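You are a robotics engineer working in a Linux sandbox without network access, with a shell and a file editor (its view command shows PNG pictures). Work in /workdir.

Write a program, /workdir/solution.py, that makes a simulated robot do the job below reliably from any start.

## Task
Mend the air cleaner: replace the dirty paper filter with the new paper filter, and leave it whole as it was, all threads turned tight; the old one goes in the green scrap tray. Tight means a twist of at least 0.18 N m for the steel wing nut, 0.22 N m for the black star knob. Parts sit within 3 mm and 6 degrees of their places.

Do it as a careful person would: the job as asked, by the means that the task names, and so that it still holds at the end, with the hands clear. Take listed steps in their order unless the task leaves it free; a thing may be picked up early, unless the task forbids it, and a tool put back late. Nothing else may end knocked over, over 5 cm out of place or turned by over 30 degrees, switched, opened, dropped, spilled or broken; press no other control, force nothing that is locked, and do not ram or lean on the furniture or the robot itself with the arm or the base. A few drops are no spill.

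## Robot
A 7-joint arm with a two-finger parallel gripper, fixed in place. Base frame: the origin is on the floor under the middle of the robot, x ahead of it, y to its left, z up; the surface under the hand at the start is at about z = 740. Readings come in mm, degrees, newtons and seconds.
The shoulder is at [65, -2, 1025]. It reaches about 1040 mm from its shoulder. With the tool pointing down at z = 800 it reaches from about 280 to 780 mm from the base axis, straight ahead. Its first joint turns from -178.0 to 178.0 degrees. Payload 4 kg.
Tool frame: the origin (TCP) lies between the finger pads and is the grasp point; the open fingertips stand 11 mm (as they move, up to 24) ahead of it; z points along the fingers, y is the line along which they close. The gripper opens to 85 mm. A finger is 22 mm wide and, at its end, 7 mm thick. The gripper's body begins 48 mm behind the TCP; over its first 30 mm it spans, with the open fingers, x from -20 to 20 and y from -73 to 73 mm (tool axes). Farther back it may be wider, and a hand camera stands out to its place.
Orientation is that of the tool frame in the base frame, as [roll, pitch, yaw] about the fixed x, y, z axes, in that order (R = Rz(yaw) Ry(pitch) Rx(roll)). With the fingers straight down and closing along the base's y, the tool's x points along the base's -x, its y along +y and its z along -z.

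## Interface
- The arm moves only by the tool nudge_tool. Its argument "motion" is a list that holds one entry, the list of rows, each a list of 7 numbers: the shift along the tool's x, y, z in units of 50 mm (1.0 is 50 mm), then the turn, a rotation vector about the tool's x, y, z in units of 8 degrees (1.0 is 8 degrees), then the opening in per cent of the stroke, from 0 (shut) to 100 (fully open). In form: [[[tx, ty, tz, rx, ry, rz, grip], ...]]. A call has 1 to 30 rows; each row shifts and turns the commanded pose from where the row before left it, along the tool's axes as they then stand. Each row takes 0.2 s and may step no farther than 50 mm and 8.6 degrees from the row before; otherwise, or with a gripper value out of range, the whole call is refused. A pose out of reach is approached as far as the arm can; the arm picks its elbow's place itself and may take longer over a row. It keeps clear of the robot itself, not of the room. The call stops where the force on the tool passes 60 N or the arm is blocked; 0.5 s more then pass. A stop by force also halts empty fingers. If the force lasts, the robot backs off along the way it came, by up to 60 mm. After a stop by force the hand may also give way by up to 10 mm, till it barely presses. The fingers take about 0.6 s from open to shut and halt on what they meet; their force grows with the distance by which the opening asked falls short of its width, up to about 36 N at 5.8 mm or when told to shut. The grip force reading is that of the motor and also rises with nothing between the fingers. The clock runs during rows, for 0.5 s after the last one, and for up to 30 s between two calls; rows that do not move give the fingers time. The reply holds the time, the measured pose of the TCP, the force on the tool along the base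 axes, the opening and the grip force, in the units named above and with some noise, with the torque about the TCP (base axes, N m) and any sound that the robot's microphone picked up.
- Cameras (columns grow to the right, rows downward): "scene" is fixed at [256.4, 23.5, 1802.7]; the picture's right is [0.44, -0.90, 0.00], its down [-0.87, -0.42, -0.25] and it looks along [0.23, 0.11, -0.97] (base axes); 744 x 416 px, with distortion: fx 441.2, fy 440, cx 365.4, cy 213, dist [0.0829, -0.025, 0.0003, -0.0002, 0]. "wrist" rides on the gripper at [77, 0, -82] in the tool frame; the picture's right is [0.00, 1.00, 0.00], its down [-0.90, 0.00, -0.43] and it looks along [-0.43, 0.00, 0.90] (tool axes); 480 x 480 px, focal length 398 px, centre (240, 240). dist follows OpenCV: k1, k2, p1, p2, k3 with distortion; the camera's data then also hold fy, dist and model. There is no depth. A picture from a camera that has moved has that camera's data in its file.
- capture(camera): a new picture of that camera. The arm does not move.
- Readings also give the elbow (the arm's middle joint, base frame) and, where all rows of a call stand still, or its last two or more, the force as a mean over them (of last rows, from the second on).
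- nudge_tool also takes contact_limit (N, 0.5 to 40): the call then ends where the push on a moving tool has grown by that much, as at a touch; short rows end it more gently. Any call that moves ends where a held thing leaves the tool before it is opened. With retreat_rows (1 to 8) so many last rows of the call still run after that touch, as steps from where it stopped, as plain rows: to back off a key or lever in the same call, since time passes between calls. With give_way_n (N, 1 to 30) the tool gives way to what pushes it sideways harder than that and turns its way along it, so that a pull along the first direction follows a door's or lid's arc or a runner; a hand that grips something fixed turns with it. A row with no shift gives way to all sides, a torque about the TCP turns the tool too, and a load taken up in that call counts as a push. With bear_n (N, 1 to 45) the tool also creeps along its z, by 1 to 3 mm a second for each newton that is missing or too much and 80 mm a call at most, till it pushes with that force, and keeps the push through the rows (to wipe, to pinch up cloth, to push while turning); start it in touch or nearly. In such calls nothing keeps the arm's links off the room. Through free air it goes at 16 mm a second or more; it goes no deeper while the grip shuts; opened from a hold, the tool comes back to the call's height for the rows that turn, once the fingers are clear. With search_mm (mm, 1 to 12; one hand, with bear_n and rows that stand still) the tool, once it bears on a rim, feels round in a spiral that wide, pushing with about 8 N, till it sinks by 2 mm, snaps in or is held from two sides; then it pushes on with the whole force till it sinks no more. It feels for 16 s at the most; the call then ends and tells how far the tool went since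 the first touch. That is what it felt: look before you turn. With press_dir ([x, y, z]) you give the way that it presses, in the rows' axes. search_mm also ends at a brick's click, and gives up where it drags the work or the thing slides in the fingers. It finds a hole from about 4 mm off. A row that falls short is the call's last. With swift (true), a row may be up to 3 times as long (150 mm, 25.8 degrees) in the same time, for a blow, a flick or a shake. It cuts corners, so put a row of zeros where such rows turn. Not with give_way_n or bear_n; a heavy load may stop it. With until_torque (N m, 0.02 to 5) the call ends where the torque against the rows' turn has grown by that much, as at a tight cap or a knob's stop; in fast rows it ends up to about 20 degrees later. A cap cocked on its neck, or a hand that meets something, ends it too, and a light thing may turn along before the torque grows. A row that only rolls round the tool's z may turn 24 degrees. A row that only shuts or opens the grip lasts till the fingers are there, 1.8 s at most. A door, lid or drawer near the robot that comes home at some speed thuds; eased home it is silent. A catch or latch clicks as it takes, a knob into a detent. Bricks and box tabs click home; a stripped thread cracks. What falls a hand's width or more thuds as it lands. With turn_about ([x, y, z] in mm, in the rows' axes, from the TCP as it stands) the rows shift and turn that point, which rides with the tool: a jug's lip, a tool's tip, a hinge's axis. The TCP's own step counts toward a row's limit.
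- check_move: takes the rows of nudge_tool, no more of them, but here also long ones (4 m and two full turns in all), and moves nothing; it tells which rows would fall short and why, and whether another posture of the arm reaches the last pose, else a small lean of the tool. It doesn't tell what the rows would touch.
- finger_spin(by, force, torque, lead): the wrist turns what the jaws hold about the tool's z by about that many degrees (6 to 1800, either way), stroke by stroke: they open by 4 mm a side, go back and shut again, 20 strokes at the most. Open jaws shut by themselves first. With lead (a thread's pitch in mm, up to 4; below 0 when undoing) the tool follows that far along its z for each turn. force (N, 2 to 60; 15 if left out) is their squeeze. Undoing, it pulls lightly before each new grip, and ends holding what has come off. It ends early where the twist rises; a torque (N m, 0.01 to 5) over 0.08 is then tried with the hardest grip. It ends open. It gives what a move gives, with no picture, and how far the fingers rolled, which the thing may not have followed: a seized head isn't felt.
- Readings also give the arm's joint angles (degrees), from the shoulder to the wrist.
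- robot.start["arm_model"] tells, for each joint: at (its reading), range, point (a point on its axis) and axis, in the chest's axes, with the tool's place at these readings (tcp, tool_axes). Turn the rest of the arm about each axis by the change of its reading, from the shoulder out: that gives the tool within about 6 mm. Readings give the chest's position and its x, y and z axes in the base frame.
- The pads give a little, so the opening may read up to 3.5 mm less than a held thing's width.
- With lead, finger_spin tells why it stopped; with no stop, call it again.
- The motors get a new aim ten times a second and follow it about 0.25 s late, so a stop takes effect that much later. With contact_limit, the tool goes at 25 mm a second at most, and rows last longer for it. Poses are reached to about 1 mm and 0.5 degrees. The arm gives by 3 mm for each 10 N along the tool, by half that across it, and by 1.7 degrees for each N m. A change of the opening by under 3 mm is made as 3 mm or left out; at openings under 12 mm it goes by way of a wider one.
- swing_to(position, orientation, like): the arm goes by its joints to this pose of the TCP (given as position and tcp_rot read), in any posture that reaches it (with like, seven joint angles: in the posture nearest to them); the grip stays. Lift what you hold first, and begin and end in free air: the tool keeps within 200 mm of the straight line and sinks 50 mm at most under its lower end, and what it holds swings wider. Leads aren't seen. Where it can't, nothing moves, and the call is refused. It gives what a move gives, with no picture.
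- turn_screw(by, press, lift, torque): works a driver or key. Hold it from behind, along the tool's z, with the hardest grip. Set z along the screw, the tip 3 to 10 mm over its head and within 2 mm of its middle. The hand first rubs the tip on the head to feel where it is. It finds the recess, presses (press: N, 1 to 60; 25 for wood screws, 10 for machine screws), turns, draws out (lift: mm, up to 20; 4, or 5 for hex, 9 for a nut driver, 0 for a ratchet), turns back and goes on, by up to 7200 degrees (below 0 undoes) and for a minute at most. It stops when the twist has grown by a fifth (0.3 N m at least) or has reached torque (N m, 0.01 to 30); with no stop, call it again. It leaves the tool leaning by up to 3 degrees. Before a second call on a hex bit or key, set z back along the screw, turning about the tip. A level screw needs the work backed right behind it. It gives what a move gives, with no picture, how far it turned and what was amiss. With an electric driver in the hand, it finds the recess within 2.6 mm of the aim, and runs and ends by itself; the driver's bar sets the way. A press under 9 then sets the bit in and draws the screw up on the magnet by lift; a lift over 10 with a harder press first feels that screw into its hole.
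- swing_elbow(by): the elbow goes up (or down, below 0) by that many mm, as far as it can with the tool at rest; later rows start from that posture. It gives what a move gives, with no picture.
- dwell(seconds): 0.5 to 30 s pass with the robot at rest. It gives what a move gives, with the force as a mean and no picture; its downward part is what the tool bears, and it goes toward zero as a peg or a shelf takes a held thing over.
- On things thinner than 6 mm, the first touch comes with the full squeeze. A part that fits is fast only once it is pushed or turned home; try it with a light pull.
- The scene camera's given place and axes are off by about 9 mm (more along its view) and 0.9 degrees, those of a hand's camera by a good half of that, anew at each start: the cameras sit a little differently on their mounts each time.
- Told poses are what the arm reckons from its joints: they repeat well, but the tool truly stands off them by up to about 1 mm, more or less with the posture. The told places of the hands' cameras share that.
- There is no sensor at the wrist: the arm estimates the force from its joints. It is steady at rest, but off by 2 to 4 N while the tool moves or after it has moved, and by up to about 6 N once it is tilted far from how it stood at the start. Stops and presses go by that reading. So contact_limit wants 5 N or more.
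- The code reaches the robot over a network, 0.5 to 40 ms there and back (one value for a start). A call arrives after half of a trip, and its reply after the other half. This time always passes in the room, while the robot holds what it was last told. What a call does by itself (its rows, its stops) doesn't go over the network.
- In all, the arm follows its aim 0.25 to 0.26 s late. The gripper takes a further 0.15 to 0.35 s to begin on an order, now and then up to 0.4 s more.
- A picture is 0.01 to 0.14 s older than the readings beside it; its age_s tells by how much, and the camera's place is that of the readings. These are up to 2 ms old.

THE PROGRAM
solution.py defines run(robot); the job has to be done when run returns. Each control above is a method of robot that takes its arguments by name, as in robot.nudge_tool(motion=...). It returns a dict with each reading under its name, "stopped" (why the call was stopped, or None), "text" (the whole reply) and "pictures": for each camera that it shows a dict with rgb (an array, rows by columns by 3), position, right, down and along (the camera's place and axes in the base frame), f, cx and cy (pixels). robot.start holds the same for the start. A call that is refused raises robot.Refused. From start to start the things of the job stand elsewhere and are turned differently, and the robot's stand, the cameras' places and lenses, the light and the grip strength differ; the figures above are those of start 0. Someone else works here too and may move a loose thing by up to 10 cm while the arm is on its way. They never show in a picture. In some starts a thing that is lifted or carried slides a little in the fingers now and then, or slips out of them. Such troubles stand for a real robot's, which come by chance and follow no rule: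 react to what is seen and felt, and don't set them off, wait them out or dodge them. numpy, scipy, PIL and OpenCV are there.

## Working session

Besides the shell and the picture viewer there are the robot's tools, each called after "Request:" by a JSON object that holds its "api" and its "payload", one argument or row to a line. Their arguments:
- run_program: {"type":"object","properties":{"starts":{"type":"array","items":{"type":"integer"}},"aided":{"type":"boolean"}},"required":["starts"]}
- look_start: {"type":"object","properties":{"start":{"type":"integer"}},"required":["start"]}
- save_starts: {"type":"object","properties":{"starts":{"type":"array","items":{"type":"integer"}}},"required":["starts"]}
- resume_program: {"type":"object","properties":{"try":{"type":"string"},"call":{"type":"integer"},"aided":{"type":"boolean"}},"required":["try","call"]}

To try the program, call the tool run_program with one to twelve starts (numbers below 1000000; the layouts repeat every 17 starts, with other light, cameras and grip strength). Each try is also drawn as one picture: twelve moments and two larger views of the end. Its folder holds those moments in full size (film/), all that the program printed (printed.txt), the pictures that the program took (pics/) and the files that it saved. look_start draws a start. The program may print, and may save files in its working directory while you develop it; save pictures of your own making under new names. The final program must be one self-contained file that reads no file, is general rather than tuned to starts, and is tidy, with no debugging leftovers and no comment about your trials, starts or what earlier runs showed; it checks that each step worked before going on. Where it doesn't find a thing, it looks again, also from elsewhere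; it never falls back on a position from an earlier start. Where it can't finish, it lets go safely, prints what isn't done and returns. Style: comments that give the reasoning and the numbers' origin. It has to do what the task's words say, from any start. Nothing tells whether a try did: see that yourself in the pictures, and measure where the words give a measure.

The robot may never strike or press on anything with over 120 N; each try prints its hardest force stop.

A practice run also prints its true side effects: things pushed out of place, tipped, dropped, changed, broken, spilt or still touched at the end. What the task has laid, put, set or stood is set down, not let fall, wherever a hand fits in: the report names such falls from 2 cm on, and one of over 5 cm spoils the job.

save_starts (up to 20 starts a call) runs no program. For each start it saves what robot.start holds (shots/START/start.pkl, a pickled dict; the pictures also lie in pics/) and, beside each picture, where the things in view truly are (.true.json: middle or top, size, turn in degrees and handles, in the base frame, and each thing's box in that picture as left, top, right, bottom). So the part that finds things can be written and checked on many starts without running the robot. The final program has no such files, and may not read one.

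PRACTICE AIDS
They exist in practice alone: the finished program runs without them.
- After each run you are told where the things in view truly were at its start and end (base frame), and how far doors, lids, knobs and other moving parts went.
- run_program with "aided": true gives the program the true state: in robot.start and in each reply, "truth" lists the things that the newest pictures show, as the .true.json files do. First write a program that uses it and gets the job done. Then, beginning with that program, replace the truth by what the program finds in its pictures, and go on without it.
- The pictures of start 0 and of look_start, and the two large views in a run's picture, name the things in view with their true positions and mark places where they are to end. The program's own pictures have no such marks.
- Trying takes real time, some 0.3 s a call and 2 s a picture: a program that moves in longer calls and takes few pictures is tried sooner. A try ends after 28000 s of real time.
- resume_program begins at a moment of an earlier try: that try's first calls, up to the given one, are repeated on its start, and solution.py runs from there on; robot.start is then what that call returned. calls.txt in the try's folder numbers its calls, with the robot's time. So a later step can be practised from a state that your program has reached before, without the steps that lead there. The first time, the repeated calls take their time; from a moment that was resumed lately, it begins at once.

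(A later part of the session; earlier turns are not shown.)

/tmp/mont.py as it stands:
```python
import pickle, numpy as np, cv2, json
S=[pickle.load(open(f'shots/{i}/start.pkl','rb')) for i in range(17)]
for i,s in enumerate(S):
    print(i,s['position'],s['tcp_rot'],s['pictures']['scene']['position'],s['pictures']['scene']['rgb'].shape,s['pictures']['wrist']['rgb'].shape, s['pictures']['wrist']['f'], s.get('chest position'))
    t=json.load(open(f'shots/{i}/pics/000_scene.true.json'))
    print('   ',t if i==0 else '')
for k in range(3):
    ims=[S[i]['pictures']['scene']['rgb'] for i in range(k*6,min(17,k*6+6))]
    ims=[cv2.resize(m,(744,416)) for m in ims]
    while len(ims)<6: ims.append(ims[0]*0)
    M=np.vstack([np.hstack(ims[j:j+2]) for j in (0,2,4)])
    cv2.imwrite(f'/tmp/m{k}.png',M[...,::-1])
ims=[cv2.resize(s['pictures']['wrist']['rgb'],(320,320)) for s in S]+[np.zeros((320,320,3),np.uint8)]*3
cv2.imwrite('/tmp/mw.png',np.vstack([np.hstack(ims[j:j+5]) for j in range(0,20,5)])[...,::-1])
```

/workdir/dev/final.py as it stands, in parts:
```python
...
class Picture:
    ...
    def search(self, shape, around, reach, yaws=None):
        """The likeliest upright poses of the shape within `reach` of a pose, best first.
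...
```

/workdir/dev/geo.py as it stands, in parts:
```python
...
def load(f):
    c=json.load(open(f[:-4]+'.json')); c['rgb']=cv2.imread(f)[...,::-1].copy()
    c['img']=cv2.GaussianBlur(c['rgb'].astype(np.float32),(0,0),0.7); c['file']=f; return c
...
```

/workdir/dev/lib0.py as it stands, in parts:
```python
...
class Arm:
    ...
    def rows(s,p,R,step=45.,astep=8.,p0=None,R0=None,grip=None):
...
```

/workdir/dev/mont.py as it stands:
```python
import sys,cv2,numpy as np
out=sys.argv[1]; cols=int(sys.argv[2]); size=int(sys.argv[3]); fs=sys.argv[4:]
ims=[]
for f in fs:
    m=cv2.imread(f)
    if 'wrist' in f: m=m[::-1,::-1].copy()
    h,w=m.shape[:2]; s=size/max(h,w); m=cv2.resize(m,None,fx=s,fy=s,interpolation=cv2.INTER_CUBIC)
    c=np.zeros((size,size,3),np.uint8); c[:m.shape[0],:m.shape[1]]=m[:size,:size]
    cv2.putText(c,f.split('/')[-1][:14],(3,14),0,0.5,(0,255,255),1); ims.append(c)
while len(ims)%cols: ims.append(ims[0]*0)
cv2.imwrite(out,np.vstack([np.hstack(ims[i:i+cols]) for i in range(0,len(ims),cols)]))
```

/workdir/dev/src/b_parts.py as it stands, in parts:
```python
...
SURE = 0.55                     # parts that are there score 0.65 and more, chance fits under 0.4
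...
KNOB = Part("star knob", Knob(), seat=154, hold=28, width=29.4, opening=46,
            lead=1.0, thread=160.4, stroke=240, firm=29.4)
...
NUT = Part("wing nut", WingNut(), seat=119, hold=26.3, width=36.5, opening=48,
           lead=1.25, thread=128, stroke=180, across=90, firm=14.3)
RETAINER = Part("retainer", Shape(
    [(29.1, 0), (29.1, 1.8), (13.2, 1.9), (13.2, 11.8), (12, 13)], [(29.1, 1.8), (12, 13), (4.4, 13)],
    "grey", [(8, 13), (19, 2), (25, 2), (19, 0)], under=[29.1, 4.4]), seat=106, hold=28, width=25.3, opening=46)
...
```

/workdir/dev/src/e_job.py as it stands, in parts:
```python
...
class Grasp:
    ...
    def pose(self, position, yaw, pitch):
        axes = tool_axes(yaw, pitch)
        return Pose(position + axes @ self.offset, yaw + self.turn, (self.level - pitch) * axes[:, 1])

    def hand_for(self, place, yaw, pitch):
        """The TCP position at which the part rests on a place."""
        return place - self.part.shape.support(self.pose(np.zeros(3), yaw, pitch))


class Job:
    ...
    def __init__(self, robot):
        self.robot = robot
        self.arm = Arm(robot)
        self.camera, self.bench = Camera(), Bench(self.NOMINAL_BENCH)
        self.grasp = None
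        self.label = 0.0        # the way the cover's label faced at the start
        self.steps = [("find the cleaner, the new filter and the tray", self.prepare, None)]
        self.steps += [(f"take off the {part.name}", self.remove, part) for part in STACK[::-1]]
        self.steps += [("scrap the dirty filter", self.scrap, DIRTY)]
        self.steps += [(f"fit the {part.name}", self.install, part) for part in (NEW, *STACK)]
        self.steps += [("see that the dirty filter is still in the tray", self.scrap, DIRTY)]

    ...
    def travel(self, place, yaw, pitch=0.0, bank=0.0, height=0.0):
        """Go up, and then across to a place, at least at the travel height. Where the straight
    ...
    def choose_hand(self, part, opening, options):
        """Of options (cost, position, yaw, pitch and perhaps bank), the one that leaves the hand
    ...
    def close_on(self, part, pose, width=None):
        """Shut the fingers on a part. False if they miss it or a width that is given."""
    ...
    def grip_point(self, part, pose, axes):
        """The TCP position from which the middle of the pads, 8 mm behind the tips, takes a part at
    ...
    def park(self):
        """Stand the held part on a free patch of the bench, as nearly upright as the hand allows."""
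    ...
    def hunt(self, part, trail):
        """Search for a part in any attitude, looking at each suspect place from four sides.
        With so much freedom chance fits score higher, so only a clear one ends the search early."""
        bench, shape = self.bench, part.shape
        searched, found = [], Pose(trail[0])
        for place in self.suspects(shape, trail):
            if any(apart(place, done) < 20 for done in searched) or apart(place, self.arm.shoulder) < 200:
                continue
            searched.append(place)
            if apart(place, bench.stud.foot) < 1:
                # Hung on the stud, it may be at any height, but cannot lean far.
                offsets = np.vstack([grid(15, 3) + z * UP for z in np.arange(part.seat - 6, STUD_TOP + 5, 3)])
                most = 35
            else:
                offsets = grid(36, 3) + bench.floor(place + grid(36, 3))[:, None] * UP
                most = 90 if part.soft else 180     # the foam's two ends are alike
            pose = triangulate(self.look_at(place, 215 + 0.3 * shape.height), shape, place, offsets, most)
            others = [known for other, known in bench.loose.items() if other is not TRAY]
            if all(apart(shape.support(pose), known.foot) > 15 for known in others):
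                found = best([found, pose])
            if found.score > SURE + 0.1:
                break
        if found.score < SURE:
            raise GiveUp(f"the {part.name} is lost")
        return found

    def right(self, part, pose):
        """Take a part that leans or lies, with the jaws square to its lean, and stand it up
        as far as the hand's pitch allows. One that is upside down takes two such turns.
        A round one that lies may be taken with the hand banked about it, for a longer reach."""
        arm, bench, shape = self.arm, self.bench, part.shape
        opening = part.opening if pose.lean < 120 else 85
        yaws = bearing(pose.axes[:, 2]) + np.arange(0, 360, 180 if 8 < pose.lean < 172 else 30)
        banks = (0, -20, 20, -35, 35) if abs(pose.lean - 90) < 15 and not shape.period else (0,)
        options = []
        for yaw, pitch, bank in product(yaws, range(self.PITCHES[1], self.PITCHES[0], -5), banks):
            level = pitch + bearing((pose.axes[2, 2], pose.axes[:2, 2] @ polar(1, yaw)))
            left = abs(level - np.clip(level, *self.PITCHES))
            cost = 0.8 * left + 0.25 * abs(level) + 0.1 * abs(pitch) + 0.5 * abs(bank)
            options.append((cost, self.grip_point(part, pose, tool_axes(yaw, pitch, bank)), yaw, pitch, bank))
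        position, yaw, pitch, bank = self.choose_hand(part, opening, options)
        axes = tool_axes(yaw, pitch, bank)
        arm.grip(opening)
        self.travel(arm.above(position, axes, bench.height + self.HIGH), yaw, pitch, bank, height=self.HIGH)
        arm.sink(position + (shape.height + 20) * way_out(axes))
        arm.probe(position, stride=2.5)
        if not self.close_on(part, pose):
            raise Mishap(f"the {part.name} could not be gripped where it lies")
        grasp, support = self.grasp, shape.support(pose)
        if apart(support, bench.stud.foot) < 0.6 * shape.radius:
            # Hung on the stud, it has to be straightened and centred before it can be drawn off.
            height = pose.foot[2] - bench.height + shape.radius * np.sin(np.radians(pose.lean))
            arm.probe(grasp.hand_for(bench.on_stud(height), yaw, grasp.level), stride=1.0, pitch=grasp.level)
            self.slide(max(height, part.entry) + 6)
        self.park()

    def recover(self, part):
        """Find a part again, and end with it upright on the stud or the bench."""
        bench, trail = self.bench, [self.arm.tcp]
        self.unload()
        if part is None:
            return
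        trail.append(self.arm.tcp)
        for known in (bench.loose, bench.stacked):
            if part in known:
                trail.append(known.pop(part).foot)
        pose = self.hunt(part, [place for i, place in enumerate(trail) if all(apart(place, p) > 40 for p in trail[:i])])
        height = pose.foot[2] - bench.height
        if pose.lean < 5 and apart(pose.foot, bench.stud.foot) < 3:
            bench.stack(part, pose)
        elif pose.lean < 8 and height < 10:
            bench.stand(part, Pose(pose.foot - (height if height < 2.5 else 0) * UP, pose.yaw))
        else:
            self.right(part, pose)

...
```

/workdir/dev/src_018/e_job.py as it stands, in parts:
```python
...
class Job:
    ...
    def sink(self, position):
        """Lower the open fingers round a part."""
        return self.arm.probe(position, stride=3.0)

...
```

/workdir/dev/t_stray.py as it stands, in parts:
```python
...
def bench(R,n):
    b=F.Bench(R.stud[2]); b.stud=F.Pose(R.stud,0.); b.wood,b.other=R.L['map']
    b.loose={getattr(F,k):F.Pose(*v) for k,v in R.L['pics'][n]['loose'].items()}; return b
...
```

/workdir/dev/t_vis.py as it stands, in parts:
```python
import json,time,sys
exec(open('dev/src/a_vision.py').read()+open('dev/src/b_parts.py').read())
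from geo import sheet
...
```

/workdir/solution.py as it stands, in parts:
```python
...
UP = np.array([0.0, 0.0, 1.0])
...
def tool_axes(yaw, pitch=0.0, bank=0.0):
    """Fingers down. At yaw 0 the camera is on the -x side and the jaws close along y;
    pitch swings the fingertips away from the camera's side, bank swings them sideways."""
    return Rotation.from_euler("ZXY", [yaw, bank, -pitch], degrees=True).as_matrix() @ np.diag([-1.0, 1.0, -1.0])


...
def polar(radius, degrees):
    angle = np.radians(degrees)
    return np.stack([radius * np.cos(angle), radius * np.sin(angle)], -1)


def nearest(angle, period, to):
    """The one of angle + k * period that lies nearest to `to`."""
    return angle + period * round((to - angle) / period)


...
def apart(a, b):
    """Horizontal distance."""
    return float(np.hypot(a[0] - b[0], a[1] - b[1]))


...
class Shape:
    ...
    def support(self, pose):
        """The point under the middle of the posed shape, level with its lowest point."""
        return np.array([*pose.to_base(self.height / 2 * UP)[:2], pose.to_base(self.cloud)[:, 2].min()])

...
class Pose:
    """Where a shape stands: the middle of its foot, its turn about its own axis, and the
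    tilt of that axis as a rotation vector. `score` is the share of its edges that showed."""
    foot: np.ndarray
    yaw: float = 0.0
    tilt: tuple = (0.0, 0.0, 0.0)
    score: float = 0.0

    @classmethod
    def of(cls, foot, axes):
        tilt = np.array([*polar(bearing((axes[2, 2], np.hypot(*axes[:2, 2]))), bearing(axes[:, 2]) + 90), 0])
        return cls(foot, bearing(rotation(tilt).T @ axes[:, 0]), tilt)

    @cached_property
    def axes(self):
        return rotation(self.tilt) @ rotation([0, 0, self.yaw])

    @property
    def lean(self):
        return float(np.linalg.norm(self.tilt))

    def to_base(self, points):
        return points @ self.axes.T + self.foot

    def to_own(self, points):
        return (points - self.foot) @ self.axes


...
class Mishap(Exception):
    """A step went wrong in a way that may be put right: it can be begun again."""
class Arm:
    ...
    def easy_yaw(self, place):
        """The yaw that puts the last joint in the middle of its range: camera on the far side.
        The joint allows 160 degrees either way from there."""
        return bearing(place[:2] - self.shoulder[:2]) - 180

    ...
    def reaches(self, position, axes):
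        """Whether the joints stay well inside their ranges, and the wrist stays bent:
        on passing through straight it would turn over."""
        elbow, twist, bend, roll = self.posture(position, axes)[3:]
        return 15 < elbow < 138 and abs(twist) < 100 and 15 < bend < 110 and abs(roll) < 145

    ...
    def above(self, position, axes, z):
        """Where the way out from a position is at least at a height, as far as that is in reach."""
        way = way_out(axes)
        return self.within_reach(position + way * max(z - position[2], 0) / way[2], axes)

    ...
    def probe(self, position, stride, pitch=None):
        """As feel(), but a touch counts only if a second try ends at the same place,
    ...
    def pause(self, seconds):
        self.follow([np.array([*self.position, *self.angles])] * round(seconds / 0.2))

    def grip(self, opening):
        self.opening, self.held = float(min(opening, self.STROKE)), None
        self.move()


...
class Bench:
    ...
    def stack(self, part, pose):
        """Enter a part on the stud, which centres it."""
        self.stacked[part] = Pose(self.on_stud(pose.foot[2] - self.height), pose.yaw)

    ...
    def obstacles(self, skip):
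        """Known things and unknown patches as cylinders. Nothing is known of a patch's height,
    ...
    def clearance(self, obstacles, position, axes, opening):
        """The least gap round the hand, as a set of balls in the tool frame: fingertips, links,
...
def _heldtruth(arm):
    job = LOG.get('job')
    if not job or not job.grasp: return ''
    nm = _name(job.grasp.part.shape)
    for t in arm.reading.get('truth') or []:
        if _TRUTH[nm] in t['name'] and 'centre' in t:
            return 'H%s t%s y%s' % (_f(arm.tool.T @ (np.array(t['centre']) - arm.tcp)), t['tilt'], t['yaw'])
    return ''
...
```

View /workdir/runs/031_start16/film.png

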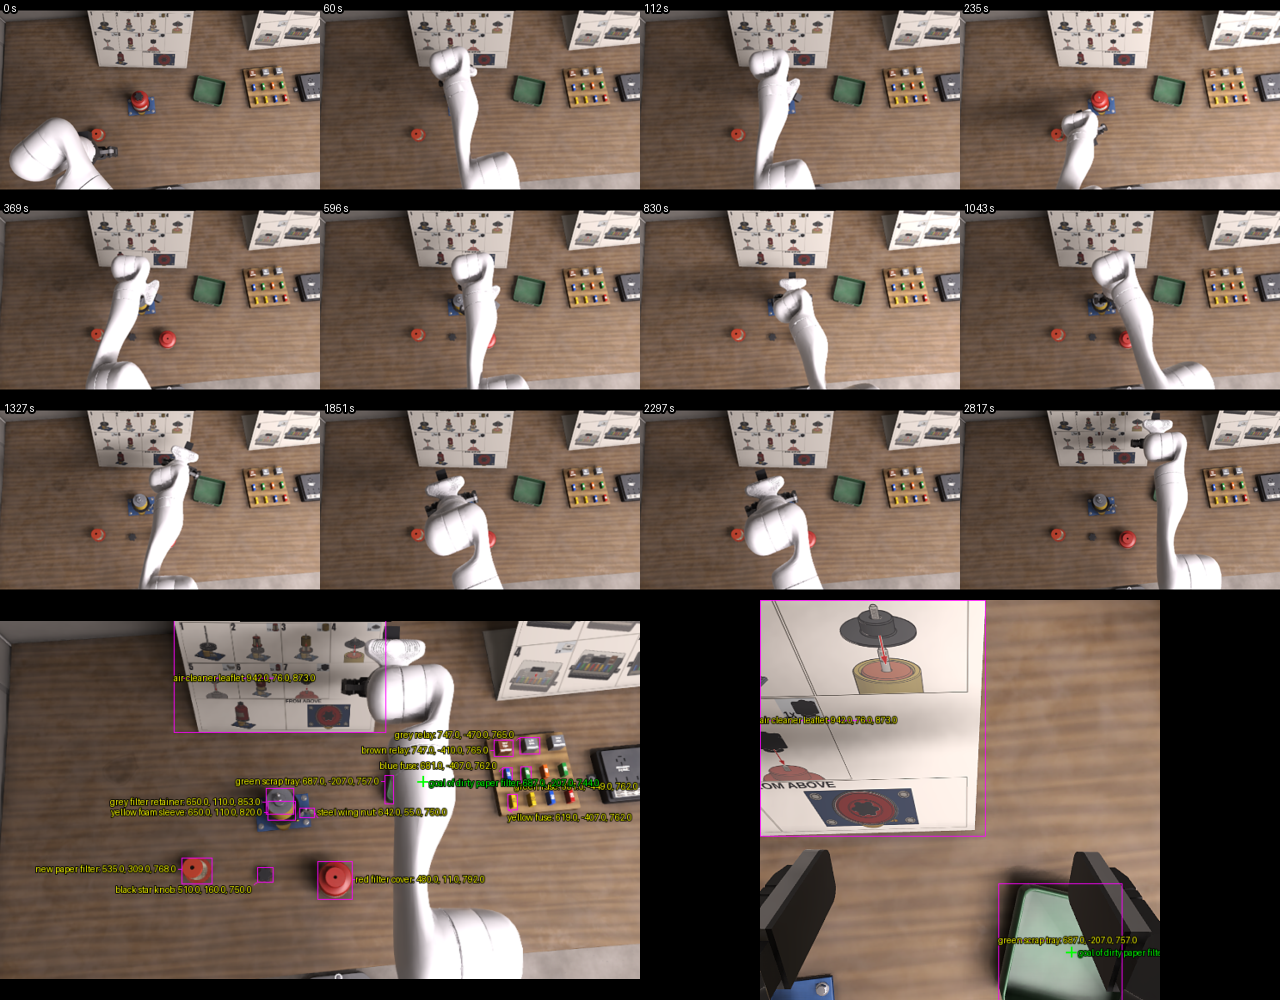

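```bash
cd /workdir; cat > dev/t_land.py <<'E'
import re,glob,pickle,sys,numpy as np
n=0; rows=[]
for d in sorted(glob.glob('runs/0[23]*_start*')):
    try: L=pickle.load(open(d+'/log.pkl','rb')); stud=L['stud']; assert stud is not None
    except Exception: continue
    lines=open(d+'/printed.txt').read().split('\n')
    for i,l in enumerate(lines):
        if 'slipped from' in l:
            real=not any('DROP' in x and 'fake' not in x for x in lines[i-4:i]); T=None; nxt=''
            for j in range(i+1,len(lines)):
                m=re.search(r'triangulate (\w+) .* T \[([-\d.]+), ([-\d.]+)\] z([\d.]+) y[-\d.]+ t(\d+)',lines[j])
                if m and not T: T=m
                if 'went wrong' in lines[j]: nxt=lines[j].split(': ')[1][:40] if lines[j].split(' went')[0]==l.split(' went')[0] else ''; break
                if 'Stopped' in lines[j]: nxt=lines[j][:40]; break
            n+=1
            if T: rows.append((round(np.hypot(float(T[2])-stud[0],float(T[3])-stud[1])),T[1],int(T[5]),float(T[4]),'real' if real else 'inj',d[5:],nxt))
            else: rows.append((999,l[:30],0,0,'real' if real else 'inj',d[5:],nxt))
print(n)
for r in sorted(rows):
    if 8<r[0]<105: print(*r)
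print('real:',sorted((r[0],r[1],r[2]) for r in rows if r[4]=='real' and r[0]<999 and r[1]!='FOAM'))
print(np.histogram([r[0] for r in rows],[0,8,45,70,105,200,400,998,1000])[0])
E
python dev/t_land.py
```

```text
220
9 FOAM 21 824.0 inj 026_start0 
11 COVER 17 801.0 inj 029_start14 it slipped from the fingers.
20 COVER 25 809.0 inj 021_start0 
55 NUT 145 736.0 real 031_start16 something was in the hand's way.
84 NUT 0 740.0 inj 031_start15 
86 DIRTY 0 740.0 inj 026_start1 it slipped from the fingers.
87 NUT 97 733.0 real 030_start16 
97 DIRTY 98 722.0 inj 021_start5 something was in the hand's way.
97 DIRTY 98 722.0 real 021_start5 the dirty filter could not be gripped wh
97 FOAM 0 740.0 inj 029_start2 it slipped from the fingers.
99 NUT 0 740.0 inj 031_start10 it slipped from the fingers.
100 RETAINER 180 740.0 inj 025_start11 a swing was refused
real: [(0, 'COVER', 0), (0, 'NUT', 0), (1, 'DIRTY', 0), (1, 'NUT', 0), (3, 'COVER', 10), (55, 'NUT', 145), (87, 'NUT', 97), (97, 'DIRTY', 98), (129, 'NUT', 0), (136, 'COVER', 0), (136, 'COVER', 90), (145, 'NUT', 97), (153, 'NEW', 0), (160, 'NUT', 130), (166, 'COVER', 90), (196, 'COVER', 0), (198, 'COVER', 0), (205, 'DIRTY', 98), (206, 'COVER', 0), (216, 'COVER', 90), (228, 'DIRTY', 0), (258, 'COVER', 0), (281, 'COVER', 0), (297, 'DIRTY', 98), (310, 'DIRTY', 0), (326, 'NUT', 97), (369, 'COVER', 90), (382, 'COVER', 90), (407, 'COVER', 90), (422, 'COVER', 90)]
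[22  3  1  8 82 71 15 17]
```

```bash
cd /workdir; sed -n 1,215p dev/src/a_vision.py; cat dev/pic.sh
```

```text
"""Replace the paper filter of the air cleaner.

The cleaner is a stack on one upright stud: paper filter, foam sleeve, retainer,
wing nut, cover, star knob. It is stripped from the top, each part being stood on a
free patch of the bench, and built up again around the new filter.

All places come from the wrist camera, by fitting the parts' outlines to the edges in
its pictures. The parts have only about 0.5 mm of play on the stud, so the camera's
mount is first calibrated on the cleaner itself, and each part is looked at again
before it is gripped, in the hand, and after it is let go. A part that is not where
it should be is searched for in every attitude and set upright, and its step begins again.

Units are mm, degrees, N and N m. Heights of parts count from the bench top. The sizes
of the parts and fingers were measured in calibrated pictures of the wrist camera.
"""
from contextlib import suppress
from dataclasses import dataclass
from functools import cached_property
from itertools import product

import cv2
import numpy as np
from scipy.spatial.transform import Rotation

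UP = np.array([0.0, 0.0, 1.0])
NO_LINES = np.zeros((0, 6))


# ---------------------------------------------------------------- geometry

def rotation(vector):
    """The matrix of a rotation vector given in degrees."""
    return Rotation.from_rotvec(vector, degrees=True).as_matrix()


def tool_axes(yaw, pitch=0.0, bank=0.0):
    """Fingers down. At yaw 0 the camera is on the -x side and the jaws close along y;
    pitch swings the fingertips away from the camera's side, bank swings them sideways."""
    return Rotation.from_euler("ZXY", [yaw, bank, -pitch], degrees=True).as_matrix() @ np.diag([-1.0, 1.0, -1.0])


def tool_angles(axes):
    """The reverse of tool_axes."""
    yaw, bank, nod = Rotation.from_matrix(axes * [-1, 1, -1]).as_euler("ZXY", degrees=True)
    return yaw, -nod, bank


def way_out(axes):
    """The steepest way up on which the open fingers clear what is between them."""
    return unit(UP - axes[2, 1] * axes[:, 1])


def bearing(vector):
    return float(np.degrees(np.arctan2(vector[1], vector[0])))


def polar(radius, degrees):
    angle = np.radians(degrees)
    return np.stack([radius * np.cos(angle), radius * np.sin(angle)], -1)


def nearest(angle, period, to):
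    """The one of angle + k * period that lies nearest to `to`."""
    return angle + period * round((to - angle) / period)


def unit(vectors):
    return vectors / np.maximum(np.linalg.norm(vectors, axis=-1, keepdims=True), 1e-9)


def apart(a, b):
    """Horizontal distance."""
    return float(np.hypot(a[0] - b[0], a[1] - b[1]))


def best(poses):
    return max(poses, key=lambda pose: pose.score)


def grid(reach, step):
    """Horizontal offsets that fill a square."""
    ticks = step * np.arange(-round(reach / step), round(reach / step) + 1)
    x, y = np.meshgrid(ticks, ticks)
    return np.c_[x.ravel(), y.ravel(), np.zeros(x.size)]


def fingertip(opening):
    """How far the fingertips stand ahead of the TCP; they swing forward as they shut."""
    return float(np.interp(opening, [17, 30, 42, 55, 68, 85], [24.1, 23.6, 22.3, 20.2, 16.7, 10.9]))


# ---------------------------------------------------------------- shapes

def trace(corners, spacing=3.0):
    """Points along a polyline, each with its direction: rows of six numbers."""
    rows = []
    for a, b in zip(np.array(corners, float), np.array(corners, float)[1:]):
        count = max(1, round(np.linalg.norm(b - a) / spacing))
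        rows += [[*(a + (b - a) * (i + 0.5) / count), *unit(b - a)] for i in range(count)]
    return np.array(rows)


def ring(radius, height):
    angles = np.linspace(0, 360, int(np.clip(2 * radius, 16, 56)), endpoint=False)
    return np.c_[polar(radius, angles), 0 * angles + height, polar(1, angles + 90), 0 * angles]


class Shape:
    """A body of revolution about z, with its origin in the middle of its foot.

    profile: (radius, height) from the foot upward; rings: the circles that show as edges;
    skin: circles on the surface that has the given colour; under: the radii of further rings
    that show only from below; period: the turn after which it looks the same (0 if round).
    """
    period = 0

    def __init__(self, profile, rings, colour=None, skin=(), under=()):
        self.profile = np.array(profile, float)
        self.lines = np.vstack([NO_LINES, *(ring(*circle) for circle in rings)])
        self.under = np.vstack([NO_LINES, *(ring(radius, 0) for radius in under)])
        self.colour = colour
        self.skin = np.vstack([NO_LINES, *(ring(*circle)[::3] for circle in skin)])[:, :3]
        self.radius, self.height = self.profile.max(0)

    @cached_property
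    def cloud(self):
        return np.vstack([self.lines, *(ring(*circle) for circle in self.profile)])[:, :3]

    def support(self, pose):
        """The point under the middle of the posed shape, level with its lowest point."""
        return np.array([*pose.to_base(self.height / 2 * UP)[:2], pose.to_base(self.cloud)[:, 2].min()])

    def contains(self, points):
        radius = np.interp(points[..., 2], self.profile[:, 1], self.profile[:, 0], 0, 0)
        return np.hypot(points[..., 0], points[..., 1]) < radius - 0.3

    def seen(self, points, eye):
        """Which points the body itself does not hide."""
        steps = np.arange(1.0, 1.5 * self.height + 10, 1.5)
        rays = points[:, None] + unit(eye - points)[:, None] * steps[:, None]
        return ~self.contains(rays).any(1)

    def outline(self, eye):
        """The edges that depend on the eye: the two sides of each tall upright wall."""
        rows = [NO_LINES]
        off_axis = np.hypot(eye[0], eye[1])
        for (r, low), (r_above, high) in zip(self.profile, self.profile[1:]):
            if r == r_above and high - low > 30 and off_axis > r + 5:
                for side in (-1, 1):
                    x, y = polar(r, bearing(eye) + side * np.degrees(np.arccos(r / off_axis)))
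                    rows.append(trace([(x, y, low + 3), (x, y, high - 3)], 5))
        return np.vstack(rows)

    def edges(self, eye):
        rows = np.vstack([self.lines, self.outline(eye), self.under if eye[2] < 0 else NO_LINES])
        return rows[self.seen(rows[:, :3], eye)]


class Knob(Shape):
    """Six lobes, one of them along x, from 6.3 to 19.3 mm above the foot of a round hub."""
    period = 60
    HUB = 9.2

    def __init__(self):
        super().__init__([(self.HUB, 0), (self.HUB, 6.2), (17, 6.3), (17, 19.3), (12, 20)], [],
                         "grey", [(4, 20), (10, 20), (11, 6)])

    @staticmethod
    def star(degrees):
        angle = np.radians(6 * degrees)
        return 15.1 + 2.26 * np.cos(angle) - 0.17 * np.cos(2 * angle) - 0.1 * np.cos(3 * angle)

    def contains(self, points):
        x, y, z = np.moveaxis(points, -1, 0)
        radius = np.where(z > 6.6, self.star(np.degrees(np.arctan2(y, x))), self.HUB)
        return (np.hypot(x, y) < radius - 0.3) & (z > 0.3) & (z < 19.0)

    def outline(self, eye):
        """Black on black shows no edge, so only the silhouette counts: those stretches of the
        two rims at which either the wall or the face is turned to the eye, but not both,
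        the lines along which the wall turns away, and the hub's end."""
        angles = np.arange(0.0, 360.0, 4.0)
        rim = polar(self.star(angles), angles)
        along = unit(polar(self.star(angles + 0.1), angles + 0.1) - rim)
        facing = ((eye[:2] - rim) * along[:, ::-1] * [1, -1]).sum(1) > 0
        rims = [np.c_[rim, 0 * angles + z, along, 0 * angles][facing != face_shows]
                for z, face_shows in ((6.3, eye[2] < 6.3), (19.3, eye[2] > 19.3))]
        spacing = 1.0 / max(np.hypot(*unit(eye)[:2]), 0.1)      # as dense in the picture as the rims
        walls = [trace([(*point, 7.5), (*point, 18)], spacing) for point in rim[facing != np.roll(facing, 1)]]
        rows = np.vstack([*rims, *walls, ring(self.HUB, 0)])
        behind = rows[:, None, :3] - unit(eye - rows[:, :3])[:, None] * np.arange(1.0, 30.0)[:, None]
        return rows[~self.contains(behind).any(1)]


class WingNut(Shape):
    """A conical hub with two wings, 2.8 mm thick, along x."""
    period = 180
    WING = np.array([(7.4, 10.0), (9.4, 14.6), (13.5, 16.1), (17.3, 15.1), (18.4, 12.0)])

    def __init__(self):
        super().__init__([(8.4, 0), (7.35, 9.3)], [(8.4, 0), (7.35, 9.3), (4.15, 9.3)], under=[4.15])
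        self.radius, self.height = self.WING.max(0)
        crests = [trace([(end * x, side, z) for x, z in self.WING], 1.5)
                  for end in (-1, 1) for side in (-1.4, 1.4)]
        tips = [trace([(end * 18.4, -1.4, 12), (end * 18.4, 1.4, 12)], 1.4) for end in (-1, 1)]
        self.lines = np.vstack([self.lines, *crests, *tips])

    def contains(self, points):
        x, y, z = np.moveaxis(points, -1, 0)
        crest = np.interp(abs(x), self.WING[:, 0], self.WING[:, 1], 0, 0)
        return super().contains(points) | ((abs(y) < 1.2) & (z < crest - 0.3) & (z > abs(x) - 9.5))


class Cleaner(Shape):
    """The assembled cleaner: its dish and cover on a plate that is 6 mm thick."""
#!/bin/bash
# pic.sh run start n : file name of logged picture #n
ls runs/$(printf %03d $((10#$1)))_start$2/pics/*wrist.png | sort -V | sed -n "$(($3+2))p"
```

```bash
cd /workdir; cat > dev/t_scores.py <<'E'
import re,glob,collections,numpy as np
T=collections.defaultdict(list); Fa=collections.defaultdict(list)
for d in sorted(glob.glob('runs/02[5-9]_start*')+glob.glob('runs/03*_start*')):
    if d.startswith('runs/027'): continue
    seen=set()
    for l in open(d+'/printed.txt'):
        m=re.search(r'triangulate (\w+) at .* mid (\[[^\]]*\]) lean (\d+) way [-\d]+ S ([\d.]+) \d+s ?(?:T (\[[^\]]*\]) z[\d.]+ y[-\d.]+ t(\d+))?',l)
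        if not m: continue
        mid=np.array(eval(m[2])); key=(m[1],*(mid[:2]//10))
        if key in seen: continue
        seen.add(key)
        ok=m[5] and np.hypot(*(mid[:2]-eval(m[5])))<6 and min(abs(int(m[3])-int(m[6])),abs(180-int(m[3])-int(m[6])) if m[1]=='FOAM' else 999)<15
        (T if ok else Fa)[m[1]].append((float(m[4]),d[5:]))
for k in T:
    print(k,'true',len(T[k]),[s for s,_ in sorted(T[k])[:10]],'median',np.median([s for s,_ in T[k]]),'| false',len(Fa[k]),sorted(Fa[k])[::-1][:5])
E
python dev/t_scores.py; f=$(dev/pic.sh 31 16 308); g=$(dev/pic.sh 31 16 310); python dev/mont.py /tmp/m.png 4 400 $f $g $(dev/pic.sh 31 16 57) $(dev/pic.sh 31 16 59); grep -n "^def triangulate" -A48 dev/src/a_vision.py
```

```text
DIRTY true 29 [0.74, 0.75, 0.76, 0.76, 0.77, 0.77, 0.78, 0.79, 0.79, 0.79] median 0.81 | false 14 [(0.84, '029_start5'), (0.82, '025_start3'), (0.81, '025_start3'), (0.51, '026_start14'), (0.47, '025_start1')]
KNOB true 28 [0.65, 0.73, 0.77, 0.79, 0.79, 0.8, 0.8, 0.81, 0.82, 0.84] median 0.87 | false 102 [(0.8, '026_start3'), (0.76, '026_start4'), (0.46, '026_start10'), (0.45, '029_start7'), (0.44, '029_start16')]
RETAINER true 28 [0.81, 0.84, 0.91, 0.91, 0.92, 0.92, 0.92, 0.93, 0.93, 0.93] median 0.945 | false 41 [(0.95, '026_start15'), (0.95, '026_start15'), (0.94, '025_start6'), (0.93, '026_start15'), (0.93, '025_start6')]
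FOAM true 29 [0.67, 0.71, 0.71, 0.71, 0.72, 0.72, 0.73, 0.75, 0.76, 0.76] median 0.78 | false 8 [(0.75, '030_start16'), (0.25, '026_start0'), (0.23, '026_start0'), (0.21, '026_start0'), (0.05, '026_start3')]
COVER true 48 [0.63, 0.67, 0.7, 0.72, 0.8, 0.8, 0.81, 0.82, 0.82, 0.82] median 0.86 | false 31 [(0.78, '029_start5'), (0.78, '029_start11'), (0.19, '025_start3'), (0.18, '025_start3'), (0.17, '026_start11')]
NEW true 15 [0.84, 0.84, 0.84, 0.85, 0.85, 0.85, 0.85, 0.86, 0.86, 0.86] median 0.86 | false 21 [(0.37, '026_start14'), (0.27, '026_start14'), (0.26, '026_start14'), (0.15, '026_start14'), (0.15, '026_start14')]
NUT true 25 [0.66, 0.69, 0.7, 0.7, 0.71, 0.72, 0.74, 0.75, 0.8, 0.8] median 0.82 | false 17 [(0.62, '031_start16'), (0.61, '031_start16'), (0.54, '031_start10'), (0.52, '031_start16'), (0.49, '031_start16')]
514:def triangulate(pictures, shape, place, offsets, most):
515-    """The pose, in any attitude, that best fits pictures from several sides.
516-    The shape's support is tried at each offset from a place."""
517-    found = []
518-    for yaw, tilt in attitudes(shape, most):
519-        pose = Pose(place - shape.support(Pose(np.zeros(3), yaw, tilt)), yaw, tilt)
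520-        scores = sum(picture.likeness(shape, pose, offsets) for picture in pictures)
521-        found.append(Pose(pose.foot + offsets[np.argmax(scores)], yaw, tilt, scores.max()))
522-
523-    def refine(pose):
524-        def posed(x):
525-            axes = rotation(x[3:]) @ pose.axes
526-            moved = Pose.of(pose.foot + x[:3] + (pose.axes - axes)[:, 2] * shape.height / 2, axes)
527-            return [(picture, shape, moved) for picture in pictures]
528-        fitted = posed(fit(posed, np.zeros(6), [5, 5, 5, 8, 8, 8], reaches=(6, 4, 3, 2, 1.5)))[0][2]
529-        # The worst view is left out, since something may stand in its way. A pose that had to
530-        # leave its support counts for less: upside down in mid-air, the knob looks just the same.
531-        lifted = abs(shape.support(fitted)[2] - shape.support(pose)[2])
532-        scores = sorted(picture.score(shape, fitted) for picture in pictures)
533-        fitted.score = float(np.mean(scores[1:]) - 0.03 * max(lifted - 2, 0))
534-        return fitted
535-
536-    found.sort(key=lambda pose: -pose.score)
537-    return best(map(refine, [*found[:8], next(pose for pose in found if not pose.lean)]))
538-
539-
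540-def label_bearing(pictures, foot):
541-    """Which way the cover's white label faces, from pictures all round. The label spans
542-    96 degrees of the red wall, from 28 to 62 mm above the foot."""
543-    angles = np.arange(0.0, 360.0, 0.5)
544-    wall = foot + np.array([np.c_[polar(36.2, angles), 0 * angles + z] for z in range(34, 58, 4)])
545-    white = np.zeros(len(angles))
546-    for picture in pictures:
547-        where = picture.index(picture.project(wall))
548-        in_view = ~picture.covered[where] & (np.cos(np.radians(angles - bearing(picture.eye - foot))) > 0.64)
549-        white += (in_view * np.where(picture.colours["red"][where], -1, 1)).sum(0)
550-    off_middle = abs((angles[:, None] - angles + 180) % 360 - 180)
551-    return float(angles[np.argmax(np.clip(51 - off_middle, 0, 6) @ white)])
```

View /tmp/m.png

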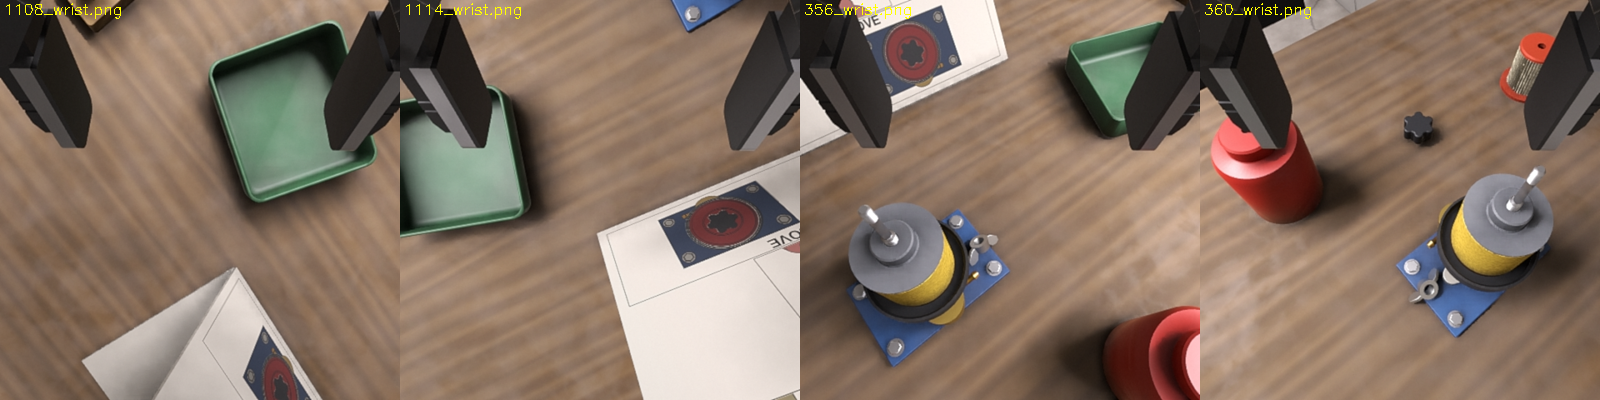

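```bash
cd /workdir; python - <<'E'
p='dev/src/e_job.py'; s=open(p).read()
def rep(old,new):
    global s
    assert s.count(old)==1,old; s=s.replace(old,new)
rep('''        With so much freedom chance fits score higher, so only a clear one ends the search early."""''',
    '''        With so much freedom chance fits score higher, the more so for a shape without a colour,
        so only a clear one ends the search early."""''')
rep('''            if found.score > SURE + 0.1:
                break
        if found.score < SURE:
            raise GiveUp''','''            if found.score > SURE + (0.1 if shape.colour else 0.15):
                break
        if found.score < SURE:
            raise GiveUp''')
rep('''        opening = part.opening if pose.lean < 120 else 85
''','''        opening = part.opening if pose.lean < 120 else part.wide_opening
''')
rep('''    def recover(self, part):
''','''    def fetch_out(self, part, pose):
        """Take a part that is hemmed in by any grip that has room, and lay it on a free patch as it is.
        Chance decides between nearly equal grips, so that one that fails is not repeated. The hand
        goes in and out along its fingers, which can thus get under the cleaner's dish."""
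        arm, cloud = self.arm, pose.to_base(part.shape.cloud)
        yaws = [yaw for yaw in range(0, 360, 15) if np.ptp(cloud @ tool_axes(yaw)[:, 1]) < part.wide_opening - 8]
        position, yaw, pitch = self.choose_hand(part, part.wide_opening, [
            (np.random.uniform(0, 15) + 0.2 * abs(pitch), self.grip_point(part, pose, tool_axes(yaw, pitch)), yaw, pitch)
            for yaw, pitch in product(yaws, range(-65, self.PITCHES[1] + 1, 10))])
        outside = position - 70 * tool_axes(yaw, pitch)[:, 2]
        arm.grip(part.wide_opening)
        self.travel(outside, yaw, pitch)
        arm.sink(outside)
        arm.probe(position, stride=2.5)
        if not self.close_on(part, Pose(part.shape.support(pose), pose.yaw)):
            raise Mishap(f"the {part.name} could not be gripped where it lies")
        arm.probe(arm.position + 8 * UP, stride=2.0)     # clear of the plate's bolts
        arm.sink(outside, stride=2.5)
        self.park()

    def recover(self, part):
''')
rep('''        height = pose.foot[2] - bench.height
        if pose.lean < 5 and apart(pose.foot, bench.stud.foot) < 3:
            bench.stack(part, pose)
''','''        height, support = pose.foot[2] - bench.height, part.shape.support(pose)
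        # On the cleaner's plate the usual grips have no room, nor where they have failed before.
        hemmed_in = apart(support, bench.stud.foot) < 75 or apart(support, self.last_found) < 10
        self.last_found = support
        if pose.lean < 5 and apart(pose.foot, bench.stud.foot) < 3:
            bench.stack(part, pose)
        elif hemmed_in and support[2] < bench.height + 15 and not part.soft:
            self.fetch_out(part, pose)
''')
rep('''        self.label = 0.0        # the way the cover's label faced at the start
''','''        self.label = 0.0                # the way the cover's label faced at the start
        self.last_found = np.zeros(3)   # where a lost part was last found
''')
open(p,'w').write(s)
p='dev/src/b_parts.py'; s=open(p).read()
rep('''own yaw


''','''own yaw

    @property
    def wide_opening(self):
        """The opening with which the fingers go round its widest place."""
        return min(2 * self.shape.radius + 14, 85)


''')
open(p,'w').write(s)
E
cat > dev/x_plate.py <<'E'

import random
_CAP = 6000
_park = Job.park; _once = set()
def _bad_park(job):
    part = job.grasp.part; arm, bench = job.arm, job.bench
    if part not in (KNOB, NUT, RETAINER) or part in _once: return _park(job)
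    _once.add(part); rng = random.Random(int(sum(job.robot.start['position']) * 10) + len(_once) + _SEED)
    for _ in range(200):
        b = rng.uniform(0, 360); d = rng.uniform(44, 66) + (14 if part is RETAINER else 0)
        place = bench.stud.foot + [*polar(d, b), 17]; pitch = rng.choice([35, 28]); yaw = nearest(b + 180, 360, arm.easy_yaw(place))
        pos = job.grasp.hand_for(place, yaw, pitch); ax = tool_axes(yaw, pitch); out = pos - 70 * ax[:, 2]
        if abs(yaw - arm.easy_yaw(place)) < 155 and all(arm.reaches(q, ax) for q in (pos, out, arm.above(out, ax, 1005))) and bench.clearance(bench.obstacles(part), pos, ax, 50) > -4: break
    job.travel(out, yaw, pitch); arm.sink(out); arm.probe(pos, 2.5); arm.grip(part.opening + 8); arm.pause(1.0); arm.sink(out); arm.grip(0)
    print('DROP', part.name, round(d), round(b), _heldtruth(arm))
    raise Mishap('it slipped from the fingers')
Job.park = _bad_park
_init = Job.__init__
def _short(job, robot): _init(job, robot); job.steps = job.steps[:5]
Job.__init__ = _short
_SEED = 0
E
dev/build.sh; cat dev/x_plate.py >> solution.py; python -c "import ast;ast.parse(open('solution.py').read())"
```

```text
1721 dev/final.py
```

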